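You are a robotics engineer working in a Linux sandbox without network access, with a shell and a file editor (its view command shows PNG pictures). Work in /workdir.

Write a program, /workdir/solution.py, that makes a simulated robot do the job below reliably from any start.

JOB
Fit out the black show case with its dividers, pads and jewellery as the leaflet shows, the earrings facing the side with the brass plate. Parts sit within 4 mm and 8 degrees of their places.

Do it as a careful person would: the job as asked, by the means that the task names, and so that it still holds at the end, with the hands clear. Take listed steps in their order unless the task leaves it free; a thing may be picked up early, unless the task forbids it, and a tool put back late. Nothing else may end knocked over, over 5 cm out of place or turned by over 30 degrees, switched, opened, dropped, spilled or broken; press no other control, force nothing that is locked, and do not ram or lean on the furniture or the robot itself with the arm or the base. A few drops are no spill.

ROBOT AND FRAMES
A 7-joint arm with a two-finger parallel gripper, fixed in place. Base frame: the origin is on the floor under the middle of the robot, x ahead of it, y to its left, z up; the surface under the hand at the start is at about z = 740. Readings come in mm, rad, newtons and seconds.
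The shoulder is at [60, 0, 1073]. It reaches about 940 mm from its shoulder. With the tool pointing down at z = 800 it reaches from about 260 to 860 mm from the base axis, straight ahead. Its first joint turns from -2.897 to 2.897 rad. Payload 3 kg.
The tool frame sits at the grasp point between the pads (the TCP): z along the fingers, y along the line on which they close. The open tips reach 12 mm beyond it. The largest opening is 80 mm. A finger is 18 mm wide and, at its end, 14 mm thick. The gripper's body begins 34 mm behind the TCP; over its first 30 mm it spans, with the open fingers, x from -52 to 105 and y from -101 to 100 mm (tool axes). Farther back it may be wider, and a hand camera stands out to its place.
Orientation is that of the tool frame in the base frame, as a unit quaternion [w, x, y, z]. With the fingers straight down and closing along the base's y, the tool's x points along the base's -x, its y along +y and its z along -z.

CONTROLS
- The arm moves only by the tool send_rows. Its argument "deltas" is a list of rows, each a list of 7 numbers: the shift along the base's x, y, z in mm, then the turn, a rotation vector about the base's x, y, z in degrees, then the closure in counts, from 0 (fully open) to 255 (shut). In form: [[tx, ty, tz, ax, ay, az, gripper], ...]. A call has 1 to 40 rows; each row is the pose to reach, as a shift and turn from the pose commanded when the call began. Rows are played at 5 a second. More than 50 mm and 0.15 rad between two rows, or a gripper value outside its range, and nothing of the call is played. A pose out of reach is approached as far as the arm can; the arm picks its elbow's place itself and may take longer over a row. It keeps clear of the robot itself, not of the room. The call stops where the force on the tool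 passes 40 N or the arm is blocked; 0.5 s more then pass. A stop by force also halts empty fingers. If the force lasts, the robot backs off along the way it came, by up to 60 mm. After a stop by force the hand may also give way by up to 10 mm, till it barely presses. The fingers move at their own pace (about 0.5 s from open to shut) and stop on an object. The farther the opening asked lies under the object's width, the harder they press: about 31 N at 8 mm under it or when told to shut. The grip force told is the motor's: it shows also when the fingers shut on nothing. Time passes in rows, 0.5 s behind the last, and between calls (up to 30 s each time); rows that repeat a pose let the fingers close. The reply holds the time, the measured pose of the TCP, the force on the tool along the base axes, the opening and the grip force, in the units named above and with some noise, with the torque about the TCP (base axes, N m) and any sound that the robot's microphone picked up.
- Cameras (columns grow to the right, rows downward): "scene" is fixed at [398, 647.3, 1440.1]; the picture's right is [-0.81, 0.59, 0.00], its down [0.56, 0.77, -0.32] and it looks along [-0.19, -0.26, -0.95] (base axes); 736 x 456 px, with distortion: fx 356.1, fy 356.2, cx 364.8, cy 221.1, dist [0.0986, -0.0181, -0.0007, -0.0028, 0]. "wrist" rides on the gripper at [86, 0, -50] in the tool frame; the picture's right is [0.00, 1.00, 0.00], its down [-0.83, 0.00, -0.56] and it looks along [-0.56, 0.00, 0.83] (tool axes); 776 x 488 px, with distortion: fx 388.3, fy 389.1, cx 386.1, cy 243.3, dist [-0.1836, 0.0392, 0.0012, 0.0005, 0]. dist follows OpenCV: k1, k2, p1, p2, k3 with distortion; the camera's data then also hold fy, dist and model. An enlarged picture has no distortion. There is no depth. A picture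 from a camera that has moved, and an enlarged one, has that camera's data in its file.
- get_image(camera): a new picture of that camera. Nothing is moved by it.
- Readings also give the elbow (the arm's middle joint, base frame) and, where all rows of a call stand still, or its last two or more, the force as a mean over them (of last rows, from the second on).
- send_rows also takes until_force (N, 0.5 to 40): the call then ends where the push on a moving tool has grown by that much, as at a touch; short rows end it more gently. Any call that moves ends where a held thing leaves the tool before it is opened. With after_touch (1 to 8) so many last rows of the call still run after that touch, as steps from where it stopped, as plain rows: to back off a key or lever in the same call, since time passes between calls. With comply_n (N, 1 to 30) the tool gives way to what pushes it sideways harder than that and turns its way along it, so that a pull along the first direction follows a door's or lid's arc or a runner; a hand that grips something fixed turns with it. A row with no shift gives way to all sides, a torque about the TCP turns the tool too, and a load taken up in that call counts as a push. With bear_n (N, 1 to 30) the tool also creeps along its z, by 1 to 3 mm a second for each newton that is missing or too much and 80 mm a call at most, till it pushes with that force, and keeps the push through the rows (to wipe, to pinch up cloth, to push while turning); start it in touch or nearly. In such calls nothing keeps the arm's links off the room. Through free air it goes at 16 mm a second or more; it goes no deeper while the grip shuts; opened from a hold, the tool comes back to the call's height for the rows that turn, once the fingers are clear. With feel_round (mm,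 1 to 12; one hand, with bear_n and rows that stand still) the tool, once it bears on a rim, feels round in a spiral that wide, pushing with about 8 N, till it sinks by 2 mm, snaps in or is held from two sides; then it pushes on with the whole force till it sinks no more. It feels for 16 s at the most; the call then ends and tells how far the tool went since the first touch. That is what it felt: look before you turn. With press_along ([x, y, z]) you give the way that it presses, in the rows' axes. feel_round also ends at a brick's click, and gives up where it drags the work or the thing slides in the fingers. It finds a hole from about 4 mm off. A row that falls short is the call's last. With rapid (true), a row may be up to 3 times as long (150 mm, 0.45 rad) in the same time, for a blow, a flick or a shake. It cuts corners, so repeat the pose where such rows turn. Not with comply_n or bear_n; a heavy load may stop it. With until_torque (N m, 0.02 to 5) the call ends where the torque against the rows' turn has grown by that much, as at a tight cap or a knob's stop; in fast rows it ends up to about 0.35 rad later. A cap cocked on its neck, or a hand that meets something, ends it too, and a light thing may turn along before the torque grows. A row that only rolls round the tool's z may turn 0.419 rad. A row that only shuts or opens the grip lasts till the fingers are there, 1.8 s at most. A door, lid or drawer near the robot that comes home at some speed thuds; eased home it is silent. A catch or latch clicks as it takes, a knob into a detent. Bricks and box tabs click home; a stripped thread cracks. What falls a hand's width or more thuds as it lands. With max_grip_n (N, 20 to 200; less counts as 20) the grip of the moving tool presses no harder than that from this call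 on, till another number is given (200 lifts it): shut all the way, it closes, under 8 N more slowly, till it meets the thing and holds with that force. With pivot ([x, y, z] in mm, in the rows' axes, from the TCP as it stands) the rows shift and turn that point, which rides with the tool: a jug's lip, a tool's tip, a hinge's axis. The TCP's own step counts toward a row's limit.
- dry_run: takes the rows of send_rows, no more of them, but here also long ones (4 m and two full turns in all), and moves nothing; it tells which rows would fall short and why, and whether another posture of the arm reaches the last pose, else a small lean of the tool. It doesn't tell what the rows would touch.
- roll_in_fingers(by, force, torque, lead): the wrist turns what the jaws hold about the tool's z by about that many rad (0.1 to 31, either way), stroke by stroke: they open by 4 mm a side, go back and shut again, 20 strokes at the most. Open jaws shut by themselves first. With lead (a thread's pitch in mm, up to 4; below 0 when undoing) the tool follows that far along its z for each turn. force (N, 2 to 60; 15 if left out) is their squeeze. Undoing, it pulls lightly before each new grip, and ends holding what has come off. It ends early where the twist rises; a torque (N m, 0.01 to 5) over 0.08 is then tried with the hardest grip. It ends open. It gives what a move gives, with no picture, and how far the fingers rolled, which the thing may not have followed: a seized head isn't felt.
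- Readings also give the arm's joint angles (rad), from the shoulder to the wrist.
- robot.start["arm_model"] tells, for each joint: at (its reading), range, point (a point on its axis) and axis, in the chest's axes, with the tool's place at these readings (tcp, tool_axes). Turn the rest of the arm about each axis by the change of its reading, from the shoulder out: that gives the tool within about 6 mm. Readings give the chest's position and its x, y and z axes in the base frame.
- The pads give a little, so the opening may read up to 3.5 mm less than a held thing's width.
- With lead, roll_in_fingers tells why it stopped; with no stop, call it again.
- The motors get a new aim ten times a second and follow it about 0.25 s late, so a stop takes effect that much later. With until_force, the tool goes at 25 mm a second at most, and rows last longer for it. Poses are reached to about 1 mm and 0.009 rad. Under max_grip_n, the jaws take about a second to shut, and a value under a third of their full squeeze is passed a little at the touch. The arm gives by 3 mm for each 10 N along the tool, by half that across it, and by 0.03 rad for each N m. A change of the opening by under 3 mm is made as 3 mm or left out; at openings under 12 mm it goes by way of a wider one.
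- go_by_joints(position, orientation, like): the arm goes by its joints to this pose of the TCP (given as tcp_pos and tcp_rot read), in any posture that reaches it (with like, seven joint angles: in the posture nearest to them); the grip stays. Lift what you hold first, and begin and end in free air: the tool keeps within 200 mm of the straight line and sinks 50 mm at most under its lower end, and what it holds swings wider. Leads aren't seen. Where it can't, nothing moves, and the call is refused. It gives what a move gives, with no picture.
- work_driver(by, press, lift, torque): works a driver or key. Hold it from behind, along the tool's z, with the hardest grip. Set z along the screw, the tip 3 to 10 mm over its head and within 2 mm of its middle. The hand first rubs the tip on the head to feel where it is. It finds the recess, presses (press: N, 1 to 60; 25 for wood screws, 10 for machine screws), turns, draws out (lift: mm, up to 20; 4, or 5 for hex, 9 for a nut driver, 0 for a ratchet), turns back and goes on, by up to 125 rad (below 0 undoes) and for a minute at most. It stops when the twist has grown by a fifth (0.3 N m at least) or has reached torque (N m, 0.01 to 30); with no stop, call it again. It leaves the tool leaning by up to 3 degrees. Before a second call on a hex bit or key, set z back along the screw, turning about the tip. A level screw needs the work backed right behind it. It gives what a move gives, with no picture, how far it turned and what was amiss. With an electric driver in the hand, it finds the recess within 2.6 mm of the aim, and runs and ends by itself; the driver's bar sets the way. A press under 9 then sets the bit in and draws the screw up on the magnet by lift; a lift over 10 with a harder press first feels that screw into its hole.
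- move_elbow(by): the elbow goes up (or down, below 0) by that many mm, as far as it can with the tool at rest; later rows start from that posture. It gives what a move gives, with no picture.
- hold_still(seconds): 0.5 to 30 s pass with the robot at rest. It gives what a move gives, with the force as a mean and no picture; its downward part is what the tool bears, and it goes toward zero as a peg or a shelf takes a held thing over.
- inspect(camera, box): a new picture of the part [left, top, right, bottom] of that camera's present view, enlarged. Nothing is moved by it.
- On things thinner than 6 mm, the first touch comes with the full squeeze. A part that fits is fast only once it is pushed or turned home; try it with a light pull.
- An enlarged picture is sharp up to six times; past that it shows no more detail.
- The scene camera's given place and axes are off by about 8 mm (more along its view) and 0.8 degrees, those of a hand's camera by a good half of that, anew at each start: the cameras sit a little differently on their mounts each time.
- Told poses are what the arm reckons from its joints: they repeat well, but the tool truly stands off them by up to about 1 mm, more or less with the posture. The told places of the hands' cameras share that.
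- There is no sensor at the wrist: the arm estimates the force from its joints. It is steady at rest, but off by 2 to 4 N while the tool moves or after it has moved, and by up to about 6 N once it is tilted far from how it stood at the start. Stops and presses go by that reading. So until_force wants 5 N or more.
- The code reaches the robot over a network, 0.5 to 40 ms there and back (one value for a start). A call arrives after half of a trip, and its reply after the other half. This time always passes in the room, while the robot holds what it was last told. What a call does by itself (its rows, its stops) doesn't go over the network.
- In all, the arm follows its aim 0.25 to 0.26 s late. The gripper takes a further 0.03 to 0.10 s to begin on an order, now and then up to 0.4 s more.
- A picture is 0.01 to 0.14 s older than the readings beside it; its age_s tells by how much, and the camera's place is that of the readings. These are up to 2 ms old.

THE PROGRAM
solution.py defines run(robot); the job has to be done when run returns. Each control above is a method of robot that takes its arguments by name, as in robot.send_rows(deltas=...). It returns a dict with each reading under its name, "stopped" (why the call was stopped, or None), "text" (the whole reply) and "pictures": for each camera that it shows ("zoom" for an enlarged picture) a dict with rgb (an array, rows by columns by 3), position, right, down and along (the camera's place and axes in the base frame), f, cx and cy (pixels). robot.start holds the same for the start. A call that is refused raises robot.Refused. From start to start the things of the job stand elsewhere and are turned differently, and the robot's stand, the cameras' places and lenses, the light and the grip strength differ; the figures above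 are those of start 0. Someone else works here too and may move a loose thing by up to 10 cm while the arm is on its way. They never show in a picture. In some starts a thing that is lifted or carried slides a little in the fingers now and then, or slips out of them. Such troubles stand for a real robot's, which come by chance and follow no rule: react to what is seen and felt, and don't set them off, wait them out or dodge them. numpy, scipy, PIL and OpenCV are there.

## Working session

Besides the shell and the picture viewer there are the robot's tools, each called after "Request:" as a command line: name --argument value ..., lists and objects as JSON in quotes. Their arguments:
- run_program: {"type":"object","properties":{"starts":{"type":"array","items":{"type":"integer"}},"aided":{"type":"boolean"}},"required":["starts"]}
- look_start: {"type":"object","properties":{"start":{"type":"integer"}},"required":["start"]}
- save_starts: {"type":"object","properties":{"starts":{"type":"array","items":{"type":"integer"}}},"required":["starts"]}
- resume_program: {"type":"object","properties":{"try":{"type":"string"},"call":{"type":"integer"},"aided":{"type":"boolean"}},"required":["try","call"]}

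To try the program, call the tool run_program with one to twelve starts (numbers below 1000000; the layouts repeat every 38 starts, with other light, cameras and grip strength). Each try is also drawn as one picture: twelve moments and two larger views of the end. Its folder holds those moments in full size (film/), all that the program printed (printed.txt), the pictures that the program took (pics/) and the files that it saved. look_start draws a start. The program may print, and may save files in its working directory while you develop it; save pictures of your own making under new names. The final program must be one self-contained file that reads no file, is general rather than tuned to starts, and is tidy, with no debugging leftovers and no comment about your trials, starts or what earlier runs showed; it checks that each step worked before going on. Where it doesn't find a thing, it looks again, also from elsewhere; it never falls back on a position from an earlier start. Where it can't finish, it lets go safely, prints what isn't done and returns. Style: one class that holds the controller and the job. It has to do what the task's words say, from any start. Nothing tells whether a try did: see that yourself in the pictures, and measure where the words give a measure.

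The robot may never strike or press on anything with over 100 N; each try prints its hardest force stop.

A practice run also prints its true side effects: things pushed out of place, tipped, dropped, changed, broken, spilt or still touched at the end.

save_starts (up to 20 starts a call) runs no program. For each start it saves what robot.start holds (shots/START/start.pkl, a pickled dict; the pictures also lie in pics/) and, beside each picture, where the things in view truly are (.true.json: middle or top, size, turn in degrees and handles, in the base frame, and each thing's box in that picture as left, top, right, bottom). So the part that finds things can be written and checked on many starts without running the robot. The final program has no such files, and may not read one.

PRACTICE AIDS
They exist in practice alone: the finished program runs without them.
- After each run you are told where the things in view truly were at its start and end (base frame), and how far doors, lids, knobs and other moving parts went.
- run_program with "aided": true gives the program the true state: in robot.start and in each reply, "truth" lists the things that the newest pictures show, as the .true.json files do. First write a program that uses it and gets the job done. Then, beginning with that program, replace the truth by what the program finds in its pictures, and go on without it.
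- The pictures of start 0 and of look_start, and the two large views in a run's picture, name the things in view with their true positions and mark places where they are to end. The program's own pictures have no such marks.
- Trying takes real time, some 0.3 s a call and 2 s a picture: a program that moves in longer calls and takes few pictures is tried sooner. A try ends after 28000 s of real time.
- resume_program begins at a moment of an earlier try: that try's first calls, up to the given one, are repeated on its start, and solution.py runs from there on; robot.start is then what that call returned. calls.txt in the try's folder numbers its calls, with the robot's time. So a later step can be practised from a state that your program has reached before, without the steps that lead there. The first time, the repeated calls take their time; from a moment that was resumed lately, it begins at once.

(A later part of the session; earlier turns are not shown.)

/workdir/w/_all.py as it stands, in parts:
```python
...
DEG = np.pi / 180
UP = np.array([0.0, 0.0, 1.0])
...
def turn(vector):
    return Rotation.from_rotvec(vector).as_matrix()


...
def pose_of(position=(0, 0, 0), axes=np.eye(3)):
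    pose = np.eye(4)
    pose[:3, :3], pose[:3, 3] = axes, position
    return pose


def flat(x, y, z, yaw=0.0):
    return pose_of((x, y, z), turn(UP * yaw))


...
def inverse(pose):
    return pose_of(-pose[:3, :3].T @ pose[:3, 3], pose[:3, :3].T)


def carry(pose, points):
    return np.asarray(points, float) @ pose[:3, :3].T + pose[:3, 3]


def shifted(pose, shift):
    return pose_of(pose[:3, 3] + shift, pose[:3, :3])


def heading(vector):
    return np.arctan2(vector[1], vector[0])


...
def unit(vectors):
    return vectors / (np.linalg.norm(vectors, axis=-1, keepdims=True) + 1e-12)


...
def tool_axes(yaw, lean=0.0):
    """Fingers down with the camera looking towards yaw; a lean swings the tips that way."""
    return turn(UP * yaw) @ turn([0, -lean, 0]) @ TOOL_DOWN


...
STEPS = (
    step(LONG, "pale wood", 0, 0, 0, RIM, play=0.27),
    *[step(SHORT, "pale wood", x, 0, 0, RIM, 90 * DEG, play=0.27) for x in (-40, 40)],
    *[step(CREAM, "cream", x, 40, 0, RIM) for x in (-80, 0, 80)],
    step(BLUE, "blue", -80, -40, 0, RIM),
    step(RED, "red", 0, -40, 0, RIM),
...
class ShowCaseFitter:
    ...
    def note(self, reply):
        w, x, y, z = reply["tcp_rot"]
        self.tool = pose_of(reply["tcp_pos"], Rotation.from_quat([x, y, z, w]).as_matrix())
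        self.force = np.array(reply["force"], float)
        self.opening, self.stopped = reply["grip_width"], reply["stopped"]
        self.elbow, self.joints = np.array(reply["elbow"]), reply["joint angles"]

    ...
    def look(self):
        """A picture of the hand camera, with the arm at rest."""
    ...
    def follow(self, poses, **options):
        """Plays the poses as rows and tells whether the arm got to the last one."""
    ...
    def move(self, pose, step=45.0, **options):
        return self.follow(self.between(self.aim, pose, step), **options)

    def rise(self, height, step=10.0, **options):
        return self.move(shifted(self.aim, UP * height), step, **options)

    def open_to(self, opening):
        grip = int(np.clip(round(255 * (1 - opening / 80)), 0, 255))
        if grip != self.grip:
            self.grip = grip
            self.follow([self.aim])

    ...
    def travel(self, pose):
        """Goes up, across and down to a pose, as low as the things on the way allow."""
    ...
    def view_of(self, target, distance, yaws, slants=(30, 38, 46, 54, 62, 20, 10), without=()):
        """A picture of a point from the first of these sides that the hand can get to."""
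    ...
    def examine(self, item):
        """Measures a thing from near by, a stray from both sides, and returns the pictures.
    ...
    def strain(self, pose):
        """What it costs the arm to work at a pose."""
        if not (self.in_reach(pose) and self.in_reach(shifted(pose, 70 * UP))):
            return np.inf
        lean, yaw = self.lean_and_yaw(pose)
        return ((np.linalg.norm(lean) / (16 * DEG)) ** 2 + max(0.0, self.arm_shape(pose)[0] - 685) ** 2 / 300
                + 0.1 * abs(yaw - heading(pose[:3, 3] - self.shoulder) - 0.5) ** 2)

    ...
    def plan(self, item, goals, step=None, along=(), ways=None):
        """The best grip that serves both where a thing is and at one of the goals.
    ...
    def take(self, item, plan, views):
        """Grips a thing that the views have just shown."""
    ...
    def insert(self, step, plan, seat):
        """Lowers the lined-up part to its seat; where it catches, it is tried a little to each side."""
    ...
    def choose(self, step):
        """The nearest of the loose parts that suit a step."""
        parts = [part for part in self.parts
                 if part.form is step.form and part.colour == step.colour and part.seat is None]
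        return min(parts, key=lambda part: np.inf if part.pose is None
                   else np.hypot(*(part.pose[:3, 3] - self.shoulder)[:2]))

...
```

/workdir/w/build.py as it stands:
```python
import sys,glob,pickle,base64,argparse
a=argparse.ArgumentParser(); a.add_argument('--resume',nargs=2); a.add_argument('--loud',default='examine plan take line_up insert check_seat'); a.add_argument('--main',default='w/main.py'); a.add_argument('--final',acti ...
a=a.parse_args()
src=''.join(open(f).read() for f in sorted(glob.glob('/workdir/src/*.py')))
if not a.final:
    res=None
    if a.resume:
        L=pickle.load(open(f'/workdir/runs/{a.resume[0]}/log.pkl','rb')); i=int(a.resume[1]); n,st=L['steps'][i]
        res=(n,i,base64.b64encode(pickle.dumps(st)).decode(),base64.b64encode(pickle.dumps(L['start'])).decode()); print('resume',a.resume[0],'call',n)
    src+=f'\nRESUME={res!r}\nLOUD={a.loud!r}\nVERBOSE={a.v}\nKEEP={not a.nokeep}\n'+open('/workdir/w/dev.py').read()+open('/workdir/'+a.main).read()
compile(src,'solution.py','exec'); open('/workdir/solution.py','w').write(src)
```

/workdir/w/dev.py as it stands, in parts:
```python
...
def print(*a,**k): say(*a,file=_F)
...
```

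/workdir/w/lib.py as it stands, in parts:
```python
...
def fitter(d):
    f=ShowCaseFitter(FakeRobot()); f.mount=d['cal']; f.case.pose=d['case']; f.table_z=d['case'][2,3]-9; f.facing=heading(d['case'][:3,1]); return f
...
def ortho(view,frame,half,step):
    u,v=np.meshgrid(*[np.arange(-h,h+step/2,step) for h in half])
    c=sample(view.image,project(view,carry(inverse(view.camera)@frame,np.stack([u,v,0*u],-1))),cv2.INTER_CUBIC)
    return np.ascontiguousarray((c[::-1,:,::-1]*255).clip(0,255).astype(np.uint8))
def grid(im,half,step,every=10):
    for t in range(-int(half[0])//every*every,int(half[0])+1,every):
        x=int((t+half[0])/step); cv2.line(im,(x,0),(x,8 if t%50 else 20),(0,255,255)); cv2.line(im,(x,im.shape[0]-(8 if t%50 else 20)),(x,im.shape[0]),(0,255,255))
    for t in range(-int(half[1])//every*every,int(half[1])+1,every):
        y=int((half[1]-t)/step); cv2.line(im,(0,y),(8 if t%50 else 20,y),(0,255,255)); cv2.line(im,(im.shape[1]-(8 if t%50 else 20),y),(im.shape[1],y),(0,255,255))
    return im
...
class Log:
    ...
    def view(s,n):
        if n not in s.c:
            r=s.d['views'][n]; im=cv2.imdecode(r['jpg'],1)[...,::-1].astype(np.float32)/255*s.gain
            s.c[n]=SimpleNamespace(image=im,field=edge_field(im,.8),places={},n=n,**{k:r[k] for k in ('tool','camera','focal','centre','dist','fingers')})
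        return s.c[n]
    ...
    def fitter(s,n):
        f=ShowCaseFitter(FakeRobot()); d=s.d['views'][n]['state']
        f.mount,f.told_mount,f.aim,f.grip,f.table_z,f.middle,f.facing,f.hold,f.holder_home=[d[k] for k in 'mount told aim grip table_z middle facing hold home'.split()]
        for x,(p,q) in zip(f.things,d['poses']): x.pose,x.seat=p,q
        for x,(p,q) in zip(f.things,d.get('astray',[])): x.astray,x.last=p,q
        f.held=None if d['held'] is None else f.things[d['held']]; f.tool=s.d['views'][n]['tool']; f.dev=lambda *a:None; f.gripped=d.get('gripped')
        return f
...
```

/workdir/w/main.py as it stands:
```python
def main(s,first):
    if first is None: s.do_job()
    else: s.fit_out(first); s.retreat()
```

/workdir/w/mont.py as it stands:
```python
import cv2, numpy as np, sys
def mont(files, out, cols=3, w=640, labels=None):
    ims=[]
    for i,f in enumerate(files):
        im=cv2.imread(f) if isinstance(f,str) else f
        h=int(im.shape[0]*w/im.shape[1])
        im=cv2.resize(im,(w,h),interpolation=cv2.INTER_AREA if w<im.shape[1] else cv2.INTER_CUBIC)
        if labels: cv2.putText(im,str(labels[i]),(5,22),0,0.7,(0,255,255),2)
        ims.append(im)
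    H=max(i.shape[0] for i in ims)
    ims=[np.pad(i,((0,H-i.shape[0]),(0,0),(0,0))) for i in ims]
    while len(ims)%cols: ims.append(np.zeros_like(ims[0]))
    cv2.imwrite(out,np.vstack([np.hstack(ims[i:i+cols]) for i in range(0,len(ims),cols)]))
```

Request:
resume_program --try "022_start251" --call 389 --aided true

```text
start 251: the program ran to its end; ended at 808 s after 201 calls; force stops 0; side effects: none; picture: runs/027_start251/film.png
truly, at the start (base frame, mm): black show case middle [527.0, 406.0, 764.0], turned -45.0 degrees; long divider middle [429.0, 306.0, 765.0], turned -45.0 degrees; short divider middle [404.0, 282.0, 765.0], turned -45.0 degrees; short divider middle [379.0, 257.0, 765.0], turned -45.0 degrees; cream slotted pad middle [445.0, 596.0, 758.0], turned -41.0 degrees; pink earring card middle [818.0, 180.0, 785.0], turned -45.0 degrees; cream slotted pad middle [340.0, 656.0, 758.0], turned -45.0 degrees; black earring card middle [698.0, 300.0, 785.0], turned -45.0 degrees; cream slotted pad middle [346.0, 480.0, 758.0], turned 135.0 degrees; teal earring card middle [758.0, 240.0, 785.0], turned -45.0 degrees; blue finger pad middle [283.0, 560.0, 770.0], turned -73.0 degrees; gold band ring middle [225.0, 452.0, 753.0], turned 173.0 degrees; narrow gold bangle middle [145.0, 547.0, 755.0], turned -171.0 degrees; blue finger pad middle [623.0, 218.0, 770.0], turned -45.0 degrees; silver band ring middle [736.0, 168.0, 753.0], turned 96.0 degrees; narrow silver bangle middle [509.0, 87.0, 754.0], turned -101.0 degrees
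truly, at the end (base frame, mm): black show case middle [527.0, 406.0, 764.0], turned -45.0 degrees; long divider middle [527.0, 406.0, 766.0], turned -45.0 degrees; short divider middle [499.0, 434.0, 766.0], turned -135.0 degrees; pink earring card middle [538.0, 124.0, 752.0], turned -39.0 degrees; cream slotted pad middle [612.0, 378.0, 764.0], turned 135.0 degrees; black earring card middle [627.0, 13.0, 752.0], turned -41.0 degrees; teal earring card middle [577.0, 59.0, 752.0], turned 139.0 degrees; blue finger pad middle [442.0, 434.0, 776.0], turned -45.0 degrees; gold band ring middle [443.0, 434.0, 764.0], turned 157.0 degrees; narrow gold bangle middle [498.0, 378.0, 778.0], turned 159.0 degrees; blue finger pad middle [555.0, 321.0, 776.0], turned -45.0 degrees; silver band ring middle [556.0, 322.0, 764.0], turned 96.0 degrees; divider holder middle [403.0, 281.0, 755.0], turned -45.0 degrees; brown work board middle [481.0, 360.0, 744.0], turned -45.0 degrees; card holder middle [762.0, 244.0, 756.0], turned -45.0 degrees
seated 13 real 238
```

```bash
cd /workdir; cat runs/027_start251/dev.txt | cut -c1-220 | grep -v -E "examine|plan |take "
```

```text
black e (array([339.5, -47.8,  13.4]), 20, 90, [749.0, 754.0])
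   ! call 415 stopped in row 12: touch F [-0.7, -1.6, 1.7] open 78.1 at [687.7, 85.5, 761.2] 
  dz 1.2708827078763534 [-0.5 -1.5  1.3]
  open 65.9 45
  dragged [ 0.5 -0.7  1.4] (array([ 348.6, -153.1,   13.5]), 4, 90, [749.0, 754.0])
black e (array([ 348.6, -153.1,   13.5]), 4, 90, [749.0, 754.0])
  reach (np.float64(416.5981279540563), np.float64(-0.09190816934018828)) 6.710412991943406 True 4.58186632769366 True [ 0.16  0.46 -0.25  2.25  1.68  0.65 -0.86]
   ! call 434 stopped in row 19: touch F [-0.4, -0.9, 2.7] open 78.9 at [607.6, -8.3, 784.5] 
  dz 0.3871801797156422 [-0.5 -0.9  2.2] [ 0.15  0.53 -0.23  2.22  1.74  0.66 -0.91]
  under (array([ 348.6, -147.5,   13.5]), 4, 90, [749.0, 754.0]) [-0.2 -1.2  1.1] -0.10000000000002274
  arc 4 (array([ 347.9, -142.5,   13.5]), 4, 90, [749.0, 754.0]) [ 1.5 -1.8 -0.2]
  arc 11 (array([ 347.9, -142.5,   13.5]), 4, 90, [749.0, 754.0]) [ 0.3 -1.4  1. ]
  arc 23 (array([ 347.9, -142.5,   13.5]), 4, 90, [749.0, 754.0]) [ 0.6 -3.2 -0.3]
  arc 49 (array([ 347.9, -142.5,   13.5]), 4, 90, [749.0, 754.0]) [ 0.1 -0.6  0.8]
  shut 0.0 (array([ 347.9, -142.5,   13.5]), 4, 90, [749.0, 754.0]) [  0.52 -30.98  50.72]
teal (array([270.9, -47. ,  13.4]), 200, 90, [749.0, 754.0])
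   ! call 482 stopped in row 12: touch F [-1.2, -0.6, 1.2] open 77.8 at [641.0, 135.0, 761.0] 
  dz 1.1708827078763306 [-1.2 -0.6  0.6]
  open 65.8 45
  dragged [0.5 0.4 0.9] (array([ 280. , -153.7,   13.5]), 184, 90, [749.0, 754.0])
teal (array([ 280. , -153.7,   13.5]), 184, 90, [749.0, 754.0])
  reach (np.float64(374.03280884402585), np.float64(-0.21017334236559856)) 4.684666726464413 True 12.553661874406771 True [ 0.37  0.39 -0.29  2.38  1.76  0.5  -0.81]
   ! call 501 stopped in row 19: touch F [0.2, -0.6, 2.3] open 78.6 at [561.2, 42.5, 780.1] 
  dz 0.326015049795501 [ 0.3 -0.8  1.8] [ 0.36  0.47 -0.28  2.34  1.83  0.52 -0.88]
  under (array([ 279.3, -147.4,   13.5]), 184, 90, [749.0, 754.0]) [-1.2 -0.7  0.8] 0.0
  arc 4 (array([ 280. , -145.3,   13.5]), 184, 90, [749.0, 754.0]) [ 0.5 -1.  -0.2]
  arc 11 (array([ 280. , -145.3,   13.5]), 184, 90, [749.0, 754.0]) [ 0.8 -1.5  0.3]
  arc 23 (array([ 280. , -145.3,   13.5]), 184, 90, [749.0, 754.0]) [-0.5 -1.1 -1.4]
  arc 49 (array([ 280. , -145.3,   13.5]), 184, 90, [749.0, 754.0]) [-0.6 -1.8  0.2]
  shut 0.0 (array([ 280. , -145.3,   13.5]), 184, 90, [749.0, 754.0]) [ -0.55 -32.05  48.49]
pink (array([200.2, -48.3,  13.4]), 20, 90, [749.0, 754.0])
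   ! call 549 stopped in row 12: touch F [-0.4, 0.1, 2.0] open 78.1 at [589.4, 183.3, 761.0] 
  dz 1.1708827078763306 [-0.2  0.   1.4]
  open 66.1 45
  dragged [0.2 0.  1.1] (array([ 209.3, -153.6,   13.5]), 5, 90, [749.0, 754.0])
pink (array([ 209.3, -153.6,   13.5]), 5, 90, [749.0, 754.0])
  reach (np.float64(326.1759052621761), np.float64(-0.4083996269274107)) 5.835668506415572 True 8.012405325603254 True [ 0.74  0.34 -0.55  2.52  2.    0.6  -0.95]
   ! call 568 stopped in row 19: touch F [0.3, -1.1, 1.4] open 79.0 at [510.3, 90.5, 782.9] 
  dz 0.5690339970101377 [ 0.2 -1.4  1.4] [ 0.72  0.43 -0.53  2.49  2.07  0.65 -1.  ]
  under (array([ 209.3, -149.4,   13.5]), 5, 90, [749.0, 754.0]) [-0.5 -1.9  1. ] -0.39999999999997726
  arc 4 (array([ 208.6, -144.4,   13.5]), 5, 87, [748.0, 757.0]) [-0.2 -1.5  0.9]
  arc 11 (array([ 207.2, -138.8,   16.5]), 5, 78, [746.0, 764.0]) [ 0.6 -1.5  0.2]
  arc 23 (array([ 207.2, -134.5,   22.5]), 5, 66, [746.0, 777.0]) [-0.6 -2.   0. ]
  arc 49 (array([ 206.5, -125.3,   34.5]), 5, 40, [747.0, 799.0]) [-1.5 -1.7  0.1]
  shut 0.0 (array([ 206.5, -126.8,   13.5]), 6, 90, [749.0, 754.0]) [  0.71 -17.71  60.36]
end t 808 real 238
```

```bash
cd /workdir; grep -h -A12 "DROP .*card" runs/020_*/dev.txt runs/021_*/dev.txt | grep -E "DROP .*card|STRAY .*card" | cut -c1-170 | awk '/DROP/{d=$2" row "$5; n=0} /STRAY/{if(n++==0) print d, $0}' | sed 's/  STRAY [a-z]* card//' | head -40; grep -H -B3 -A8 "put_down" runs/01[5-9]*/dev.txt runs/022*/dev.txt | grep -E "card" | grep -E "put_down|line_up.*None" | cut -c1-200 | head
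```

```text
black row [732.4  found [746.14 270.16 758.74] tilt 75 board [186.  76.  18.] truth ([746.0, 270.0, 757.0], -46.0, 105)
black row [660.5  found [672.17 344.14 779.56] tilt 100 board [82. 74. 40.] truth ([672.0, 344.0, 778.0], -46.0, 81)
teal row [714.2  found [750.22 242.21 749.79] tilt 90 board [209.  57.  10.] truth ([750.0, 242.0, 752.0], -45.0, 90)
pink row [755.  found [754.78  83.1  763.28] tilt 114 board [325. -52.  24.] truth ([755.0, 84.0, 762.0], -45.0, 114)
black row [501.2  found [536.27 439.89 768.39] tilt 87 board [ 90. 100.  30.] truth ([519.0, 451.0, 768.0], -88.0, 64)
pink row [573.9  found [595.41 214.94 779.84] tilt 2 board [294. -13.  41.] truth ([598.0, 216.0, 781.0], -46.0, 7)
black row [676.1  found [697.58 288.83 783.83] tilt 7 board [195. 113.  45.] truth ([696.0, 288.0, 785.0], -47.0, 6)
teal row [757.4  found [755.08 227.14 783.9 ] tilt 6 board [280. 113.  45.] truth ([754.0, 226.0, 785.0], -47.0, 6)
pink row [814.  found [812.08 164.91 784.27] tilt 6 board [364. 113.  45.] truth ([811.0, 164.0, 785.0], -47.0, 6)
black row [605.1  found [626.21 249.82 779.94] tilt 90 board [59. 75. 41.] truth ([626.0, 250.0, 780.0], -44.0, 90)
teal row [663.5  found [731.66 188.37 748.97] tilt 90 board [177. 106.  10.] truth ([732.0, 188.0, 752.0], -117.0, 90)
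pink row [739.9  found [744.26 -62.   758.37] tilt 74 board [363. -61.  20.] truth ([745.0, -62.0, 757.0], -46.0, 106)
black row [544.8  found [564.87 295.12 783.46] tilt 98 board [67. 71. 44.] truth ([566.0, 295.0, 779.0], -48.0, 80)
teal row [631.4  found [632.42  74.49 784.35] tilt 7 board [277. -26.  45.] truth ([631.0, 72.0, 785.0], -48.0, 6)
pink row [666.1  found [672.12 -15.46 759.74] tilt 74 board [370. -57.  20.] truth ([673.0, -15.0, 758.0], -50.0, 106)
black row [715.1  found [734.06 299.19 756.94] tilt 75 board [193.  76.  18.] truth ([735.0, 298.0, 757.0], -46.0, 105)
teal row [722.3  found [743.62 288.85 763.16] tilt 75 board [207.  76.  25.] truth ([744.0, 288.0, 762.0], -47.0, 105)
pink row [720.3  found [729.   163.28 766.13] tilt 90 board [286. -23.  28.] truth ([729.0, 162.0, 766.0], -45.0, 90)
black row [  found [ 589.28 -167.13  758.24] tilt 105 board [156.  77.  19.] truth ([590.0, -168.0, 757.0], -87.0, 105)
teal row [615.9  found [ 610.85 -196.56  749.66] tilt 90 board [185.  98.  10.] truth ([611.0, -197.0, 752.0], -171.0, 90)
pink row [  found [ 487.87 -378.51  784.6 ] tilt 6 board [365. -28.  45.] truth ([487.0, -379.0, 785.0], -89.0, 6)
black row [537.3  found [555.76 348.82 776.77] tilt 92 board [71. 96. 38.] truth ([556.0, 349.0, 777.0], -72.0, 90)
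teal row [606.6  found [611.67 112.12 783.83] tilt 6 board [281. -27.  45.] truth ([610.0, 111.0, 785.0], -46.0, 6)
pink row [671.1  found [668.94  51.52 784.28] tilt 6 board [364. -27.  46.] truth ([668.0, 50.0, 785.0], -47.0, 6)
black row [505.9  found [513.22 314.74 775.4 ] tilt 94 board [26. 91. 36.] truth ([513.0, 315.0, 774.0], -134.0, 86)
teal row [533.4  found [503.19 280.89 777.83] tilt 90 board [43. 60. 38.] truth ([502.0, 280.0, 779.0], 48.0, 90)
pink row [629.9  found [ 713.54 -109.04  742.33] tilt 89 board [471. -56.   3.] truth ([711.0, -109.0, 743.0], 132.0, 90)
```

```bash
cd /workdir; cat > w/main_e6.py <<'EOF'
def tr(s,key,near=None):
    s.look(); ts=[t for t in s.robot.truth if key in t['name']]
    return ts[0] if ts else None
def fmt(s,t): return None if t is None else (carry(inverse(s.board.pose),t['centre']).round(1),round(t['yaw']-heading(s.board.pose[:3,0])/DEG),t['tilt'],t['foot_top_z'])
def lay(s,place,tilt):
    item=s.held; p=place@pose_of((0,0,1.0),turn([tilt,0,0]))@inverse(s.hold)
    s.travel(shifted(p,20*UP)); s.move(p,3,until_force=6); s.held=None; s.open_to(78); s.robot.hold_still(seconds=1); s.rise(50); item.pose=None
def see(s,key,p):
    s.view_of(p,200,[s.facing],range(22,60,4),s.things); t=tr(s,key,p); print(key,fmt(s,t)); return t
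def cu(s,t):
    u=turn(UP*(t['yaw']+90)*DEG)[:,0]; return np.r_[t['centre'][:2],s.table_z+9],u*-np.sign(u@s.board.pose[:3,1])
def main(s,first):
    B=s.board.pose; bx,by=B[:3,0],B[:3,1]
    for st,key,X in ((STEPS[14],'teal',130),(STEPS[15],'pink',200)):
        place=B@flat(X,0,9,np.pi)
        item=s.choose(st); v=s.examine(item); plan=s.plan(item,[place]); s.take(item,plan,v); s.rise(14,3); lay(s,place,-25*DEG)
        for yaw,lean in ((0,0),(90,0),(0,16)):
            t=see(s,key,carry(B,(X,-30,9))); c,u=cu(s,t)
            p=min((pose_of(c+3*u+UP*(2+9*np.sin(lean*DEG))-12*R[:,2],R) for R in (tool_axes(heading(u)+yaw*DEG+k,lean*DEG) for k in (0,np.pi))),key=s.strain)
            s.open_to(47 if yaw==0 else 50); s.travel(shifted(p,12*UP)); s.move(shifted(p,-5*UP),1.5,until_force=5); s.note(s.robot.hold_still(seconds=.5)); dz=s.tool[2,3]-p[2,3]
            s.move(shifted(p,UP*(dz+.3))); s.open_to(20); w=s.opening; s.rise(20,4); print('  pinch',yaw,lean,'dz %.1f'%dz,w,s.opening,fmt(s,tr(s,key)))
            s.rise(-20,4); s.open_to(50); s.rise(40)
    key='black e'; X=330; place=B@flat(X,-20,9,0)
    item=s.choose(STEPS[13]); v=s.examine(item); plan=s.plan(item,[place]); s.take(item,plan,v); s.rise(14,3); lay(s,place,25*DEG)
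    for T,X in ((28,330),(32,300),(24,350),(28,270)):
        t=see(s,key,carry(B,(X,-70,9))); c,u=cu(s,t)
        g=carry(B,(X,-170-16+32,9)); w=unit(g-c)
        k=min((1,-1),key=lambda k:s.strain(pose_of(c+12*UP,tool_axes(heading(u)+k*np.pi/2))))
        def P(p,d,h=0): return pose_of(p+(12+h)*UP,tool_axes(heading(d)+k*np.pi/2))
        s.open_to(79); s.travel(P(c,u,15)); s.move(P(c,u,2),3); s.open_to(66); h=2
        s.move(P(c,w,h),8); s.move(P(g,w,h),8); s.move(P(g,-by,h),8); s.open_to(79); s.rise(40)
        t=see(s,key,g); c,u=cu(s,t); F=c-32*u
        def Q(tip,tt,W=79):
            R=turn(np.cross(UP,u)*tt)@tool_axes(heading(u)+k*np.pi/2); z=R[:,2]; cl=-np.cos(tt)*u+np.sin(tt)*UP
            return pose_of(tip+W/2*cl-12*z,R)
        tt=T*DEG; low=14.5*np.sin(tt)-9+.7; p0=Q(F+72*u+low*UP,tt); s.travel(shifted(p0,25*UP))
        s.move(shifted(p0,-4*UP),1.5,until_force=5); s.note(s.robot.hold_still(seconds=.5)); dz=s.tool[2,3]-p0[2,3]; print('  dz',dz,s.force,np.round(s.joints,2))
        low+=dz+.2; d=(3-low)/np.cos(tt)
        def C(e,t_,W=79,d=d): return Q(e-d*(np.cos(t_)*UP+np.sin(t_)*u),t_,W)
        def E(f): return F+u*(64*np.cos(f)-4-14*min(f/.3,1))+UP*(64*np.sin(f)+3)
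        def TT(f): return np.interp(f,(0,.07,.2,.5,1.15),(tt,43*DEG,50*DEG,50*DEG,24*DEG))
        fs=np.r_[np.linspace(0,.07,5)[1:],np.linspace(.07,.3,6)[1:],np.linspace(.3,1.15,12)[1:]]
        s.follow([Q(F+72*u+low*UP,tt)]*2+[C(E(0)+j*u,tt) for j in (6,4,2,0)]+[C(E(f),TT(f)) for f in fs]+[C(E(1.15),24*DEG,d=d+j) for j in (3,6)])
        t=tr(s,key); print('  up',T,'d %.1f'%d,fmt(s,t),carry(inverse(s.tool),t['centre']))
        rows=[]
        for W in list(range(73,10,-6))+[0,0]:
            s.grip=int(255*(1-W/80)); p=C(E(1.15),24*DEG,min(79,max(W+6,7)),d+6); rows+=s.rows([p])
        s.note(s.robot.send_rows(deltas=rows)); s.aim=p
        t=tr(s,key); print('  shut',s.opening,fmt(s,t),carry(inverse(s.tool),t['centre']))
        if s.opening>.5:
            s.rise(20); t=tr(s,key); print('  lifted',s.opening,fmt(s,t),carry(inverse(s.tool),t['centre']))
            s.move(shifted(s.aim,70*by),20); s.rise(-20,4); s.open_to(79); s.move(shifted(s.aim,-30*by),6)
        s.rise(50)
EOF
python w/build.py --resume 022_start251 13 --main w/main_e6.py
```

```text
resume 022_start251 call 389
```

Request:
resume_program --try "022_start251" --call 389 --aided true

```text
start 251: the program ran to its end; ended at 845 s after 154 calls; force stops 2, the hardest at 56 N; side effects: sc card2 is still touched; picture: runs/028_start251/film.png
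truly, at the start (base frame, mm): black show case middle [527.0, 406.0, 764.0], turned -45.0 degrees; long divider middle [429.0, 306.0, 765.0], turned -45.0 degrees; short divider middle [404.0, 282.0, 765.0], turned -45.0 degrees; short divider middle [379.0, 257.0, 765.0], turned -45.0 degrees; cream slotted pad middle [445.0, 596.0, 758.0], turned -41.0 degrees; pink earring card middle [818.0, 180.0, 785.0], turned -45.0 degrees; cream slotted pad middle [340.0, 656.0, 758.0], turned -45.0 degrees; black earring card middle [698.0, 300.0, 785.0], turned -45.0 degrees; cream slotted pad middle [346.0, 480.0, 758.0], turned 135.0 degrees; teal earring card middle [758.0, 240.0, 785.0], turned -45.0 degrees; blue finger pad middle [283.0, 560.0, 770.0], turned -73.0 degrees; gold band ring middle [225.0, 452.0, 753.0], turned 173.0 degrees; narrow gold bangle middle [145.0, 547.0, 755.0], turned -171.0 degrees; blue finger pad middle [623.0, 218.0, 770.0], turned -45.0 degrees; silver band ring middle [736.0, 168.0, 753.0], turned 96.0 degrees; narrow silver bangle middle [509.0, 87.0, 754.0], turned -101.0 degrees
truly, at the end (base frame, mm): black show case middle [527.0, 407.0, 764.0], turned -45.0 degrees; long divider middle [527.0, 407.0, 766.0], turned -45.0 degrees; short divider middle [556.0, 379.0, 766.0], turned -135.0 degrees; short divider middle [499.0, 436.0, 766.0], turned -135.0 degrees; cream slotted pad middle [555.0, 436.0, 764.0], turned -45.0 degrees; pink earring card middle [818.0, 180.0, 785.0], turned -45.0 degrees; cream slotted pad middle [612.0, 379.0, 764.0], turned 135.0 degrees; black earring card middle [698.0, 300.0, 785.0], turned -45.0 degrees; cream slotted pad middle [498.0, 492.0, 764.0], turned 135.0 degrees; teal earring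 card middle [807.0, 165.0, 865.0], turned 134.0 degrees; blue finger pad middle [442.0, 435.0, 776.0], turned -45.0 degrees; gold band ring middle [443.0, 435.0, 764.0], turned 157.0 degrees; narrow gold bangle middle [498.0, 379.0, 778.0], turned 159.0 degrees; blue finger pad middle [555.0, 323.0, 776.0], turned -45.0 degrees; silver band ring middle [556.0, 323.0, 764.0], turned 96.0 degrees; narrow silver bangle middle [498.0, 379.0, 766.0], turned -88.0 degrees
EXC TypeError("'NoneType' object is not subscriptable")
seated 13 real 419
```

```bash
cd /workdir; cat runs/028_start251/dev.txt | cut -c1-220 | grep -v -E "examine|plan |take |touch"
```

```text
teal (array([128.1, -39.7,  31.4]), 180, 126, [749.0, 791.0])
  pinch 0 0 dz 23.7 42.6 42.6 (array([127.4, -38.9,  50.4]), 180, 126, [768.0, 810.0])
teal (array([134.5, -10.6, 114.3]), 181, 114, [837.0, 868.0])
   ! call 431 stopped in row 17: the force on the tool passed its limit at 40 N (the readings are from after the stop); the commanded pose is now the measured one F [-0.3, -0.5, 0.6] open 49.9 at [566.1, 254.9, 791.0] 
   travel P(566.9 254.8 773.9 y-44.00 t180.0) -> False   v6
  pinch 90 0 dz 29.0 48.6 48.6 (array([134.5, -13.5,  60.3]), -89, 121, [781.0, 818.0])
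teal (array([135.9, -24.8, 111.4]), 179, 115, [834.0, 866.0])
   ! call 449 stopped in row 8: the force on the tool passed its limit at 56 N (the readings are from after the stop); the commanded pose is now the measured one F [-3.3, -5.3, 4.4] open 49.1 at [555.9, 240.6, 789.1] 
   travel P(555.5 241.6 775.9 y-136.00 t164.0) -> False   v9
  pinch 0 16 dz 26.1 48.6 48.6 (array([135.9, -37.5,  52.4]), 180, 127, [769.0, 813.0])
   refit pink card 4 -> False card:0.17  v11
   refit pink card 7 -> False card:0.32 card:0.13  v19
   refit pink card 7 -> False card:0.31 card:0.27  v26
   refit pink card 7 -> False card:0.30 card:0.16  v31
Traceback (most recent call last):
  File "solution.py", line 1745, in run
    try: main(s,RESUME[1] if RESUME else None)
         ~~~~^^^^^^^^^^^^^^^^^^^^^^^^^^^^^^^^^
  File "solution.py", line 1766, in main
  File "solution.py", line 1731, in g
    n=len(sup); r=f(*a,**k)
                  ~^^^^^^^^
  File "solution.py", line 1272, in plan
    known, refused, stance, queue = {}, set(), self.stance(item), []
                                               ~~~~~~~~~~~^^^^^^
  File "solution.py", line 1249, in stance
    return levelled(item.pose) if item.form.thin and tilt_of(item.pose) < 10 * DEG else item.pose
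                                                     ~~~~~~~^^^^^^^^^^^
  File "solution.py", line 64, in tilt_of
    return np.arccos(np.clip(pose[2, 2], -1, 1))
                             ~~~~^^^^^^
TypeError: 'NoneType' object is not subscriptable
end t 845 real 419
```

```bash
cd /workdir; sed -i "s/((STEPS\[14\],'teal',130),(STEPS\[15\],'pink',200))/((STEPS[14],'teal',200),(STEPS[15],'pink',-230))/; s/place=B@flat(X,0,9,np.pi)/place=B@flat(X,-20,9,np.pi)/; s/carry(B,(X,-30,9))); c,u=cu(s,t)/carry(B,(X,-50,9))); c,u=cu(s,t)\n            if abs(t['tilt']-90)>3: break/; s/s.open_to(47 if yaw==0 else 50)/s.open_to(54)/; s/s.open_to(50); s.rise(40)/s.open_to(70); s.rise(40)/" w/main_e6.py; python w/build.py --resume 022_start251 13 --main w/main_e6.py
```

```text
resume 022_start251 call 389
```

Request:
resume_program --try "022_start251" --call 389 --aided true

```text
start 251: the program ran to its end; ended at 977 s after 308 calls; force stops 0; side effects: none; picture: runs/029_start251/film.png
truly, at the start (base frame, mm): black show case middle [527.0, 406.0, 764.0], turned -45.0 degrees; long divider middle [429.0, 306.0, 765.0], turned -45.0 degrees; short divider middle [404.0, 282.0, 765.0], turned -45.0 degrees; short divider middle [379.0, 257.0, 765.0], turned -45.0 degrees; cream slotted pad middle [445.0, 596.0, 758.0], turned -41.0 degrees; pink earring card middle [818.0, 180.0, 785.0], turned -45.0 degrees; cream slotted pad middle [340.0, 656.0, 758.0], turned -45.0 degrees; black earring card middle [698.0, 300.0, 785.0], turned -45.0 degrees; cream slotted pad middle [346.0, 480.0, 758.0], turned 135.0 degrees; teal earring card middle [758.0, 240.0, 785.0], turned -45.0 degrees; blue finger pad middle [283.0, 560.0, 770.0],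 turned -73.0 degrees; gold band ring middle [225.0, 452.0, 753.0], turned 173.0 degrees; narrow gold bangle middle [145.0, 547.0, 755.0], turned -171.0 degrees; blue finger pad middle [623.0, 218.0, 770.0], turned -45.0 degrees; silver band ring middle [736.0, 168.0, 753.0], turned 96.0 degrees; narrow silver bangle middle [509.0, 87.0, 754.0], turned -101.0 degrees
truly, at the end (base frame, mm): black show case middle [527.0, 406.0, 764.0], turned -45.0 degrees; long divider middle [527.0, 406.0, 766.0], turned -45.0 degrees; short divider middle [555.0, 378.0, 766.0], turned -135.0 degrees; short divider middle [499.0, 434.0, 766.0], turned -135.0 degrees; cream slotted pad middle [555.0, 435.0, 764.0], turned -45.0 degrees; pink earring card middle [283.0, 486.0, 752.0], turned 135.0 degrees; black earring card middle [632.0, 126.0, 752.0], turned -51.0 degrees; cream slotted pad middle [498.0, 491.0, 764.0], turned 135.0 degrees; teal earring card middle [586.0, 183.0, 752.0], turned 135.0 degrees; blue finger pad middle [442.0, 434.0, 776.0], turned -45.0 degrees; gold band ring middle [443.0, 434.0, 764.0], turned 157.0 degrees; narrow gold bangle middle [498.0, 378.0, 778.0], turned 159.0 degrees; blue finger pad middle [555.0, 321.0, 776.0], turned -45.0 degrees; silver band ring middle [556.0, 322.0, 764.0], turned 96.0 degrees; narrow silver bangle middle [498.0, 377.0, 766.0], turned -88.0 degrees; red drum pad middle [498.0, 378.0, 774.0], turned -45.0 degrees
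seated 13 real 399
```

```bash
cd /workdir; cat runs/029_start251/dev.txt | cut -c1-220 | grep -v -E "examine|plan |take |touch"
```

```text
teal (array([199.5, -50.4,  13.4]), 179, 90, [749.0, 754.0])
  pinch 0 0 dz -0.4 48.6 48.6 (array([199.5, -50.4,  33.4]), 180, 90, [769.0, 774.0])
teal (array([198.8, -51.1,  13.4]), 180, 90, [749.0, 754.0])
  pinch 90 0 dz 1.3 30.7 30.7 (array([199.5, -51.8,  33.4]), 180, 90, [769.0, 774.0])
teal (array([198.8, -51.1,  13.4]), 180, 90, [749.0, 754.0])
  pinch 0 16 dz -0.7 48.6 48.6 (array([199.5, -51.8,  32.4]), 180, 90, [769.0, 774.0])
pink (array([-229.7,  -50.5,   13.3]), 180, 90, [749.0, 754.0])
  pinch 0 0 dz -0.6 48.6 48.6 (array([-229.7,  -50.5,   33.3]), 180, 90, [769.0, 774.0])
pink (array([-229.7,  -50.5,   13.3]), 180, 90, [749.0, 754.0])
  pinch 90 0 dz 1.2 30.7 30.7 (array([-229. ,  -51.2,   33.3]), 180, 90, [769.0, 775.0])
pink (array([-229.7,  -50.5,   13.3]), 180, 90, [749.0, 754.0])
  pinch 0 16 dz -0.7 48.6 48.6 (array([-229. ,  -51.2,   33.3]), 180, 90, [769.0, 774.0])
black e (array([330.3, -49.9,  13.4]), 0, 90, [749.0, 754.0])
black e (array([ 330.9, -153.8,   13.5]), 0, 90, [749.0, 754.0])
  dz 0.42404720313118105 [-0.4 -0.8  1.9] [-0.45  0.59  0.52  2.26  1.25  0.08 -0.52]
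  up 28 d 4.4 (array([ 328.8, -114.9,   39.5]), 0, 25, [747.0, 808.0]) [  2.58 -38.91  36.  ]
  shut 1.0 (array([ 328.8, -113.5,   39.5]), 0, 24, [747.0, 808.0]) [ 2.05 -2.02 36.39]
  lifted 1.0 (array([ 328.8, -113.5,   59.5]), 0, 24, [768.0, 828.0]) [ 2.32 -1.72 36.74]
black e (array([328.2, -57.6,  13.4]), 0, 90, [749.0, 754.0])
black e (array([ 299.1, -153.1,   13.5]), -5, 90, [749.0, 754.0])
  dz 0.4786652854061231 [-0.4 -1.6  2.8] [-0.45  0.57  0.56  2.23  1.91  0.07 -1.05]
  up 32 d 3.5 (array([ 301.2, -115.6,   39.5]), -4, 23, [748.0, 808.0]) [  1.44 -39.95  36.23]
  shut 0.6 (array([ 299.8, -112.7,   39.5]), -5, 24, [747.0, 808.0]) [ 2.52 -1.38 37.98]
  lifted 0.6 (array([ 299.8, -112.7,   59.5]), -5, 24, [768.0, 828.0]) [ 2.71 -1.57 37.79]
black e (array([298.5, -57.6,  13.4]), -5, 90, [749.0, 754.0])
black e (array([ 350.7, -153.8,   13.5]), 5, 90, [749.0, 754.0])
  dz 0.7445584900718814 [ 0.3 -0.6  2. ] [-0.31  0.57  0.33  2.22  0.97  0.2  -0.3 ]
  up 24 d 4.9 (array([ 347.9, -115.6,   38.5]), 5, 26, [747.0, 807.0]) [  0.2  -39.11  36.46]
  shut 1.0 (array([ 347.2, -113.5,   39.5]), 5, 24, [747.0, 808.0]) [ 0.55 -1.26 36.86]
  lifted 1.0 (array([ 347.2, -113.5,   59.5]), 5, 24, [767.0, 828.0]) [ 0.2  -1.44 36.67]
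black e (array([348.7, -59.8,  13.4]), 5, 90, [749.0, 754.0])
black e (array([ 269.4, -153. ,   13.5]), -6, 90, [749.0, 754.0])
  dz 0.5240472031312038 [-0.4  0.5  2.8] [-0.33  0.55  0.51  2.25  1.98  0.01 -1.03]
  up 28 d 4.3 (array([ 272.9, -115.5,   39.5]), -6, 25, [747.0, 808.0]) [ -0.3  -39.55  35.41]
  shut 1.0 (array([ 273.6, -113.4,   39.5]), -6, 24, [747.0, 808.0]) [ 0.31 -1.41 36.82]
  lifted 1.0 (array([ 272.9, -114.1,   59.5]), -6, 24, [767.0, 828.0]) [ 0.07 -2.04 36.54]
end t 976 real 399
```

```bash
cd /workdir; cat > w/t30.py <<'EOF'
import sys; sys.path.insert(0,'/workdir/w')
from lib import *
ims=[]
def add(run,n,key):
    L=Log(run); v=L.view(n); t=[t for t in L.d['views'][n]['truth'] if key in t['name']][0]
    im=ortho(v,flat(*t['centre'][:2],751,t['yaw']*DEG),(45,45),.25); grid(im,(45,45),.25); ims.append(im)
L=Log('029_start251')
for n,r in enumerate(L.d['views']):
    print(n,[(t['name'][:5],t['tilt'],t['centre'][2]) for t in r['truth'] or [] if 'earring' in t['name'] and t['tilt']>80],end='; ') if n<32 else 0
add('029_start251',2,'teal'); add('029_start251',13,'pink'); add('029_start251',24,'black e')
L=Log('029_start251'); v=L.view(22); f=L.fitter(23); p=[x for x in f.parts if x.name=='black card'][0].pose
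im=ortho(v,p@pose_of((0,0,32),turn([np.pi/2,0,0])),(45,45),.25); grid(im,(45,45),.25); ims.append(im)
mont(ims,'w/m.png',4,361)
EOF
OMP_NUM_THREADS=1 python w/t30.py
```

```text
0 []; 1 []; 2 [('teal ', 90, 752.0)]; 3 [('teal ', 90, 752.0)]; 4 [('teal ', 90, 772.0)]; 5 [('teal ', 90, 752.0)]; 6 [('teal ', 90, 752.0)]; 7 [('teal ', 90, 772.0)]; 8 [('teal ', 90, 752.0)]; 9 [('teal ', 90, 752.0)]; 10 [('teal ', 90, 771.0)]; 11 [('teal ', 90, 752.0)]; 12 [('teal ', 90, 752.0)]; 13 [('pink ', 90, 752.0), ('teal ', 90, 752.0)]; 14 [('pink ', 90, 752.0), ('teal ', 90, 752.0)]; 15 [('pink ', 90, 772.0), ('teal ', 90, 752.0)]; 16 [('pink ', 90, 752.0), ('teal ', 90, 752.0)]; 17 [('pink ', 90, 752.0), ('teal ', 90, 752.0)]; 18 [('pink ', 90, 772.0), ('teal ', 90, 752.0)]; 19 [('pink ', 90, 752.0), ('teal ', 90, 752.0)]; 20 [('pink ', 90, 752.0), ('teal ', 90, 752.0)]; 21 [('pink ', 90, 772.0), ('teal ', 90, 752.0)]; 22 [('pink ', 90, 752.0), ('teal ', 90, 752.0)]; 23 [('pink ', 90, 752.0), ('teal ', 90, 752.0)]; 24 [('pink ', 90, 752.0), ('black', 90, 752.0), ('teal ', 90, 752.0)]; 25 [('pink ', 90, 752.0), ('black', 90, 752.0), ('teal ', 90, 752.0)]; 26 [('pink ', 90, 752.0), ('black', 90, 752.0), ('teal ', 90, 752.0)]; 27 [('pink ', 90, 752.0), ('black', 90, 752.0), ('teal ', 90, 752.0)]; 28 [('pink ', 90, 752.0), ('teal ', 90, 752.0)]; 29 [('pink ', 90, 752.0), ('teal ', 90, 752.0)]; 30 [('pink ', 90, 752.0), ('teal ', 90, 752.0)]; 31 [('pink ', 90, 752.0), ('black', 90, 752.0), ('teal ', 90, 752.0)]; 
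```

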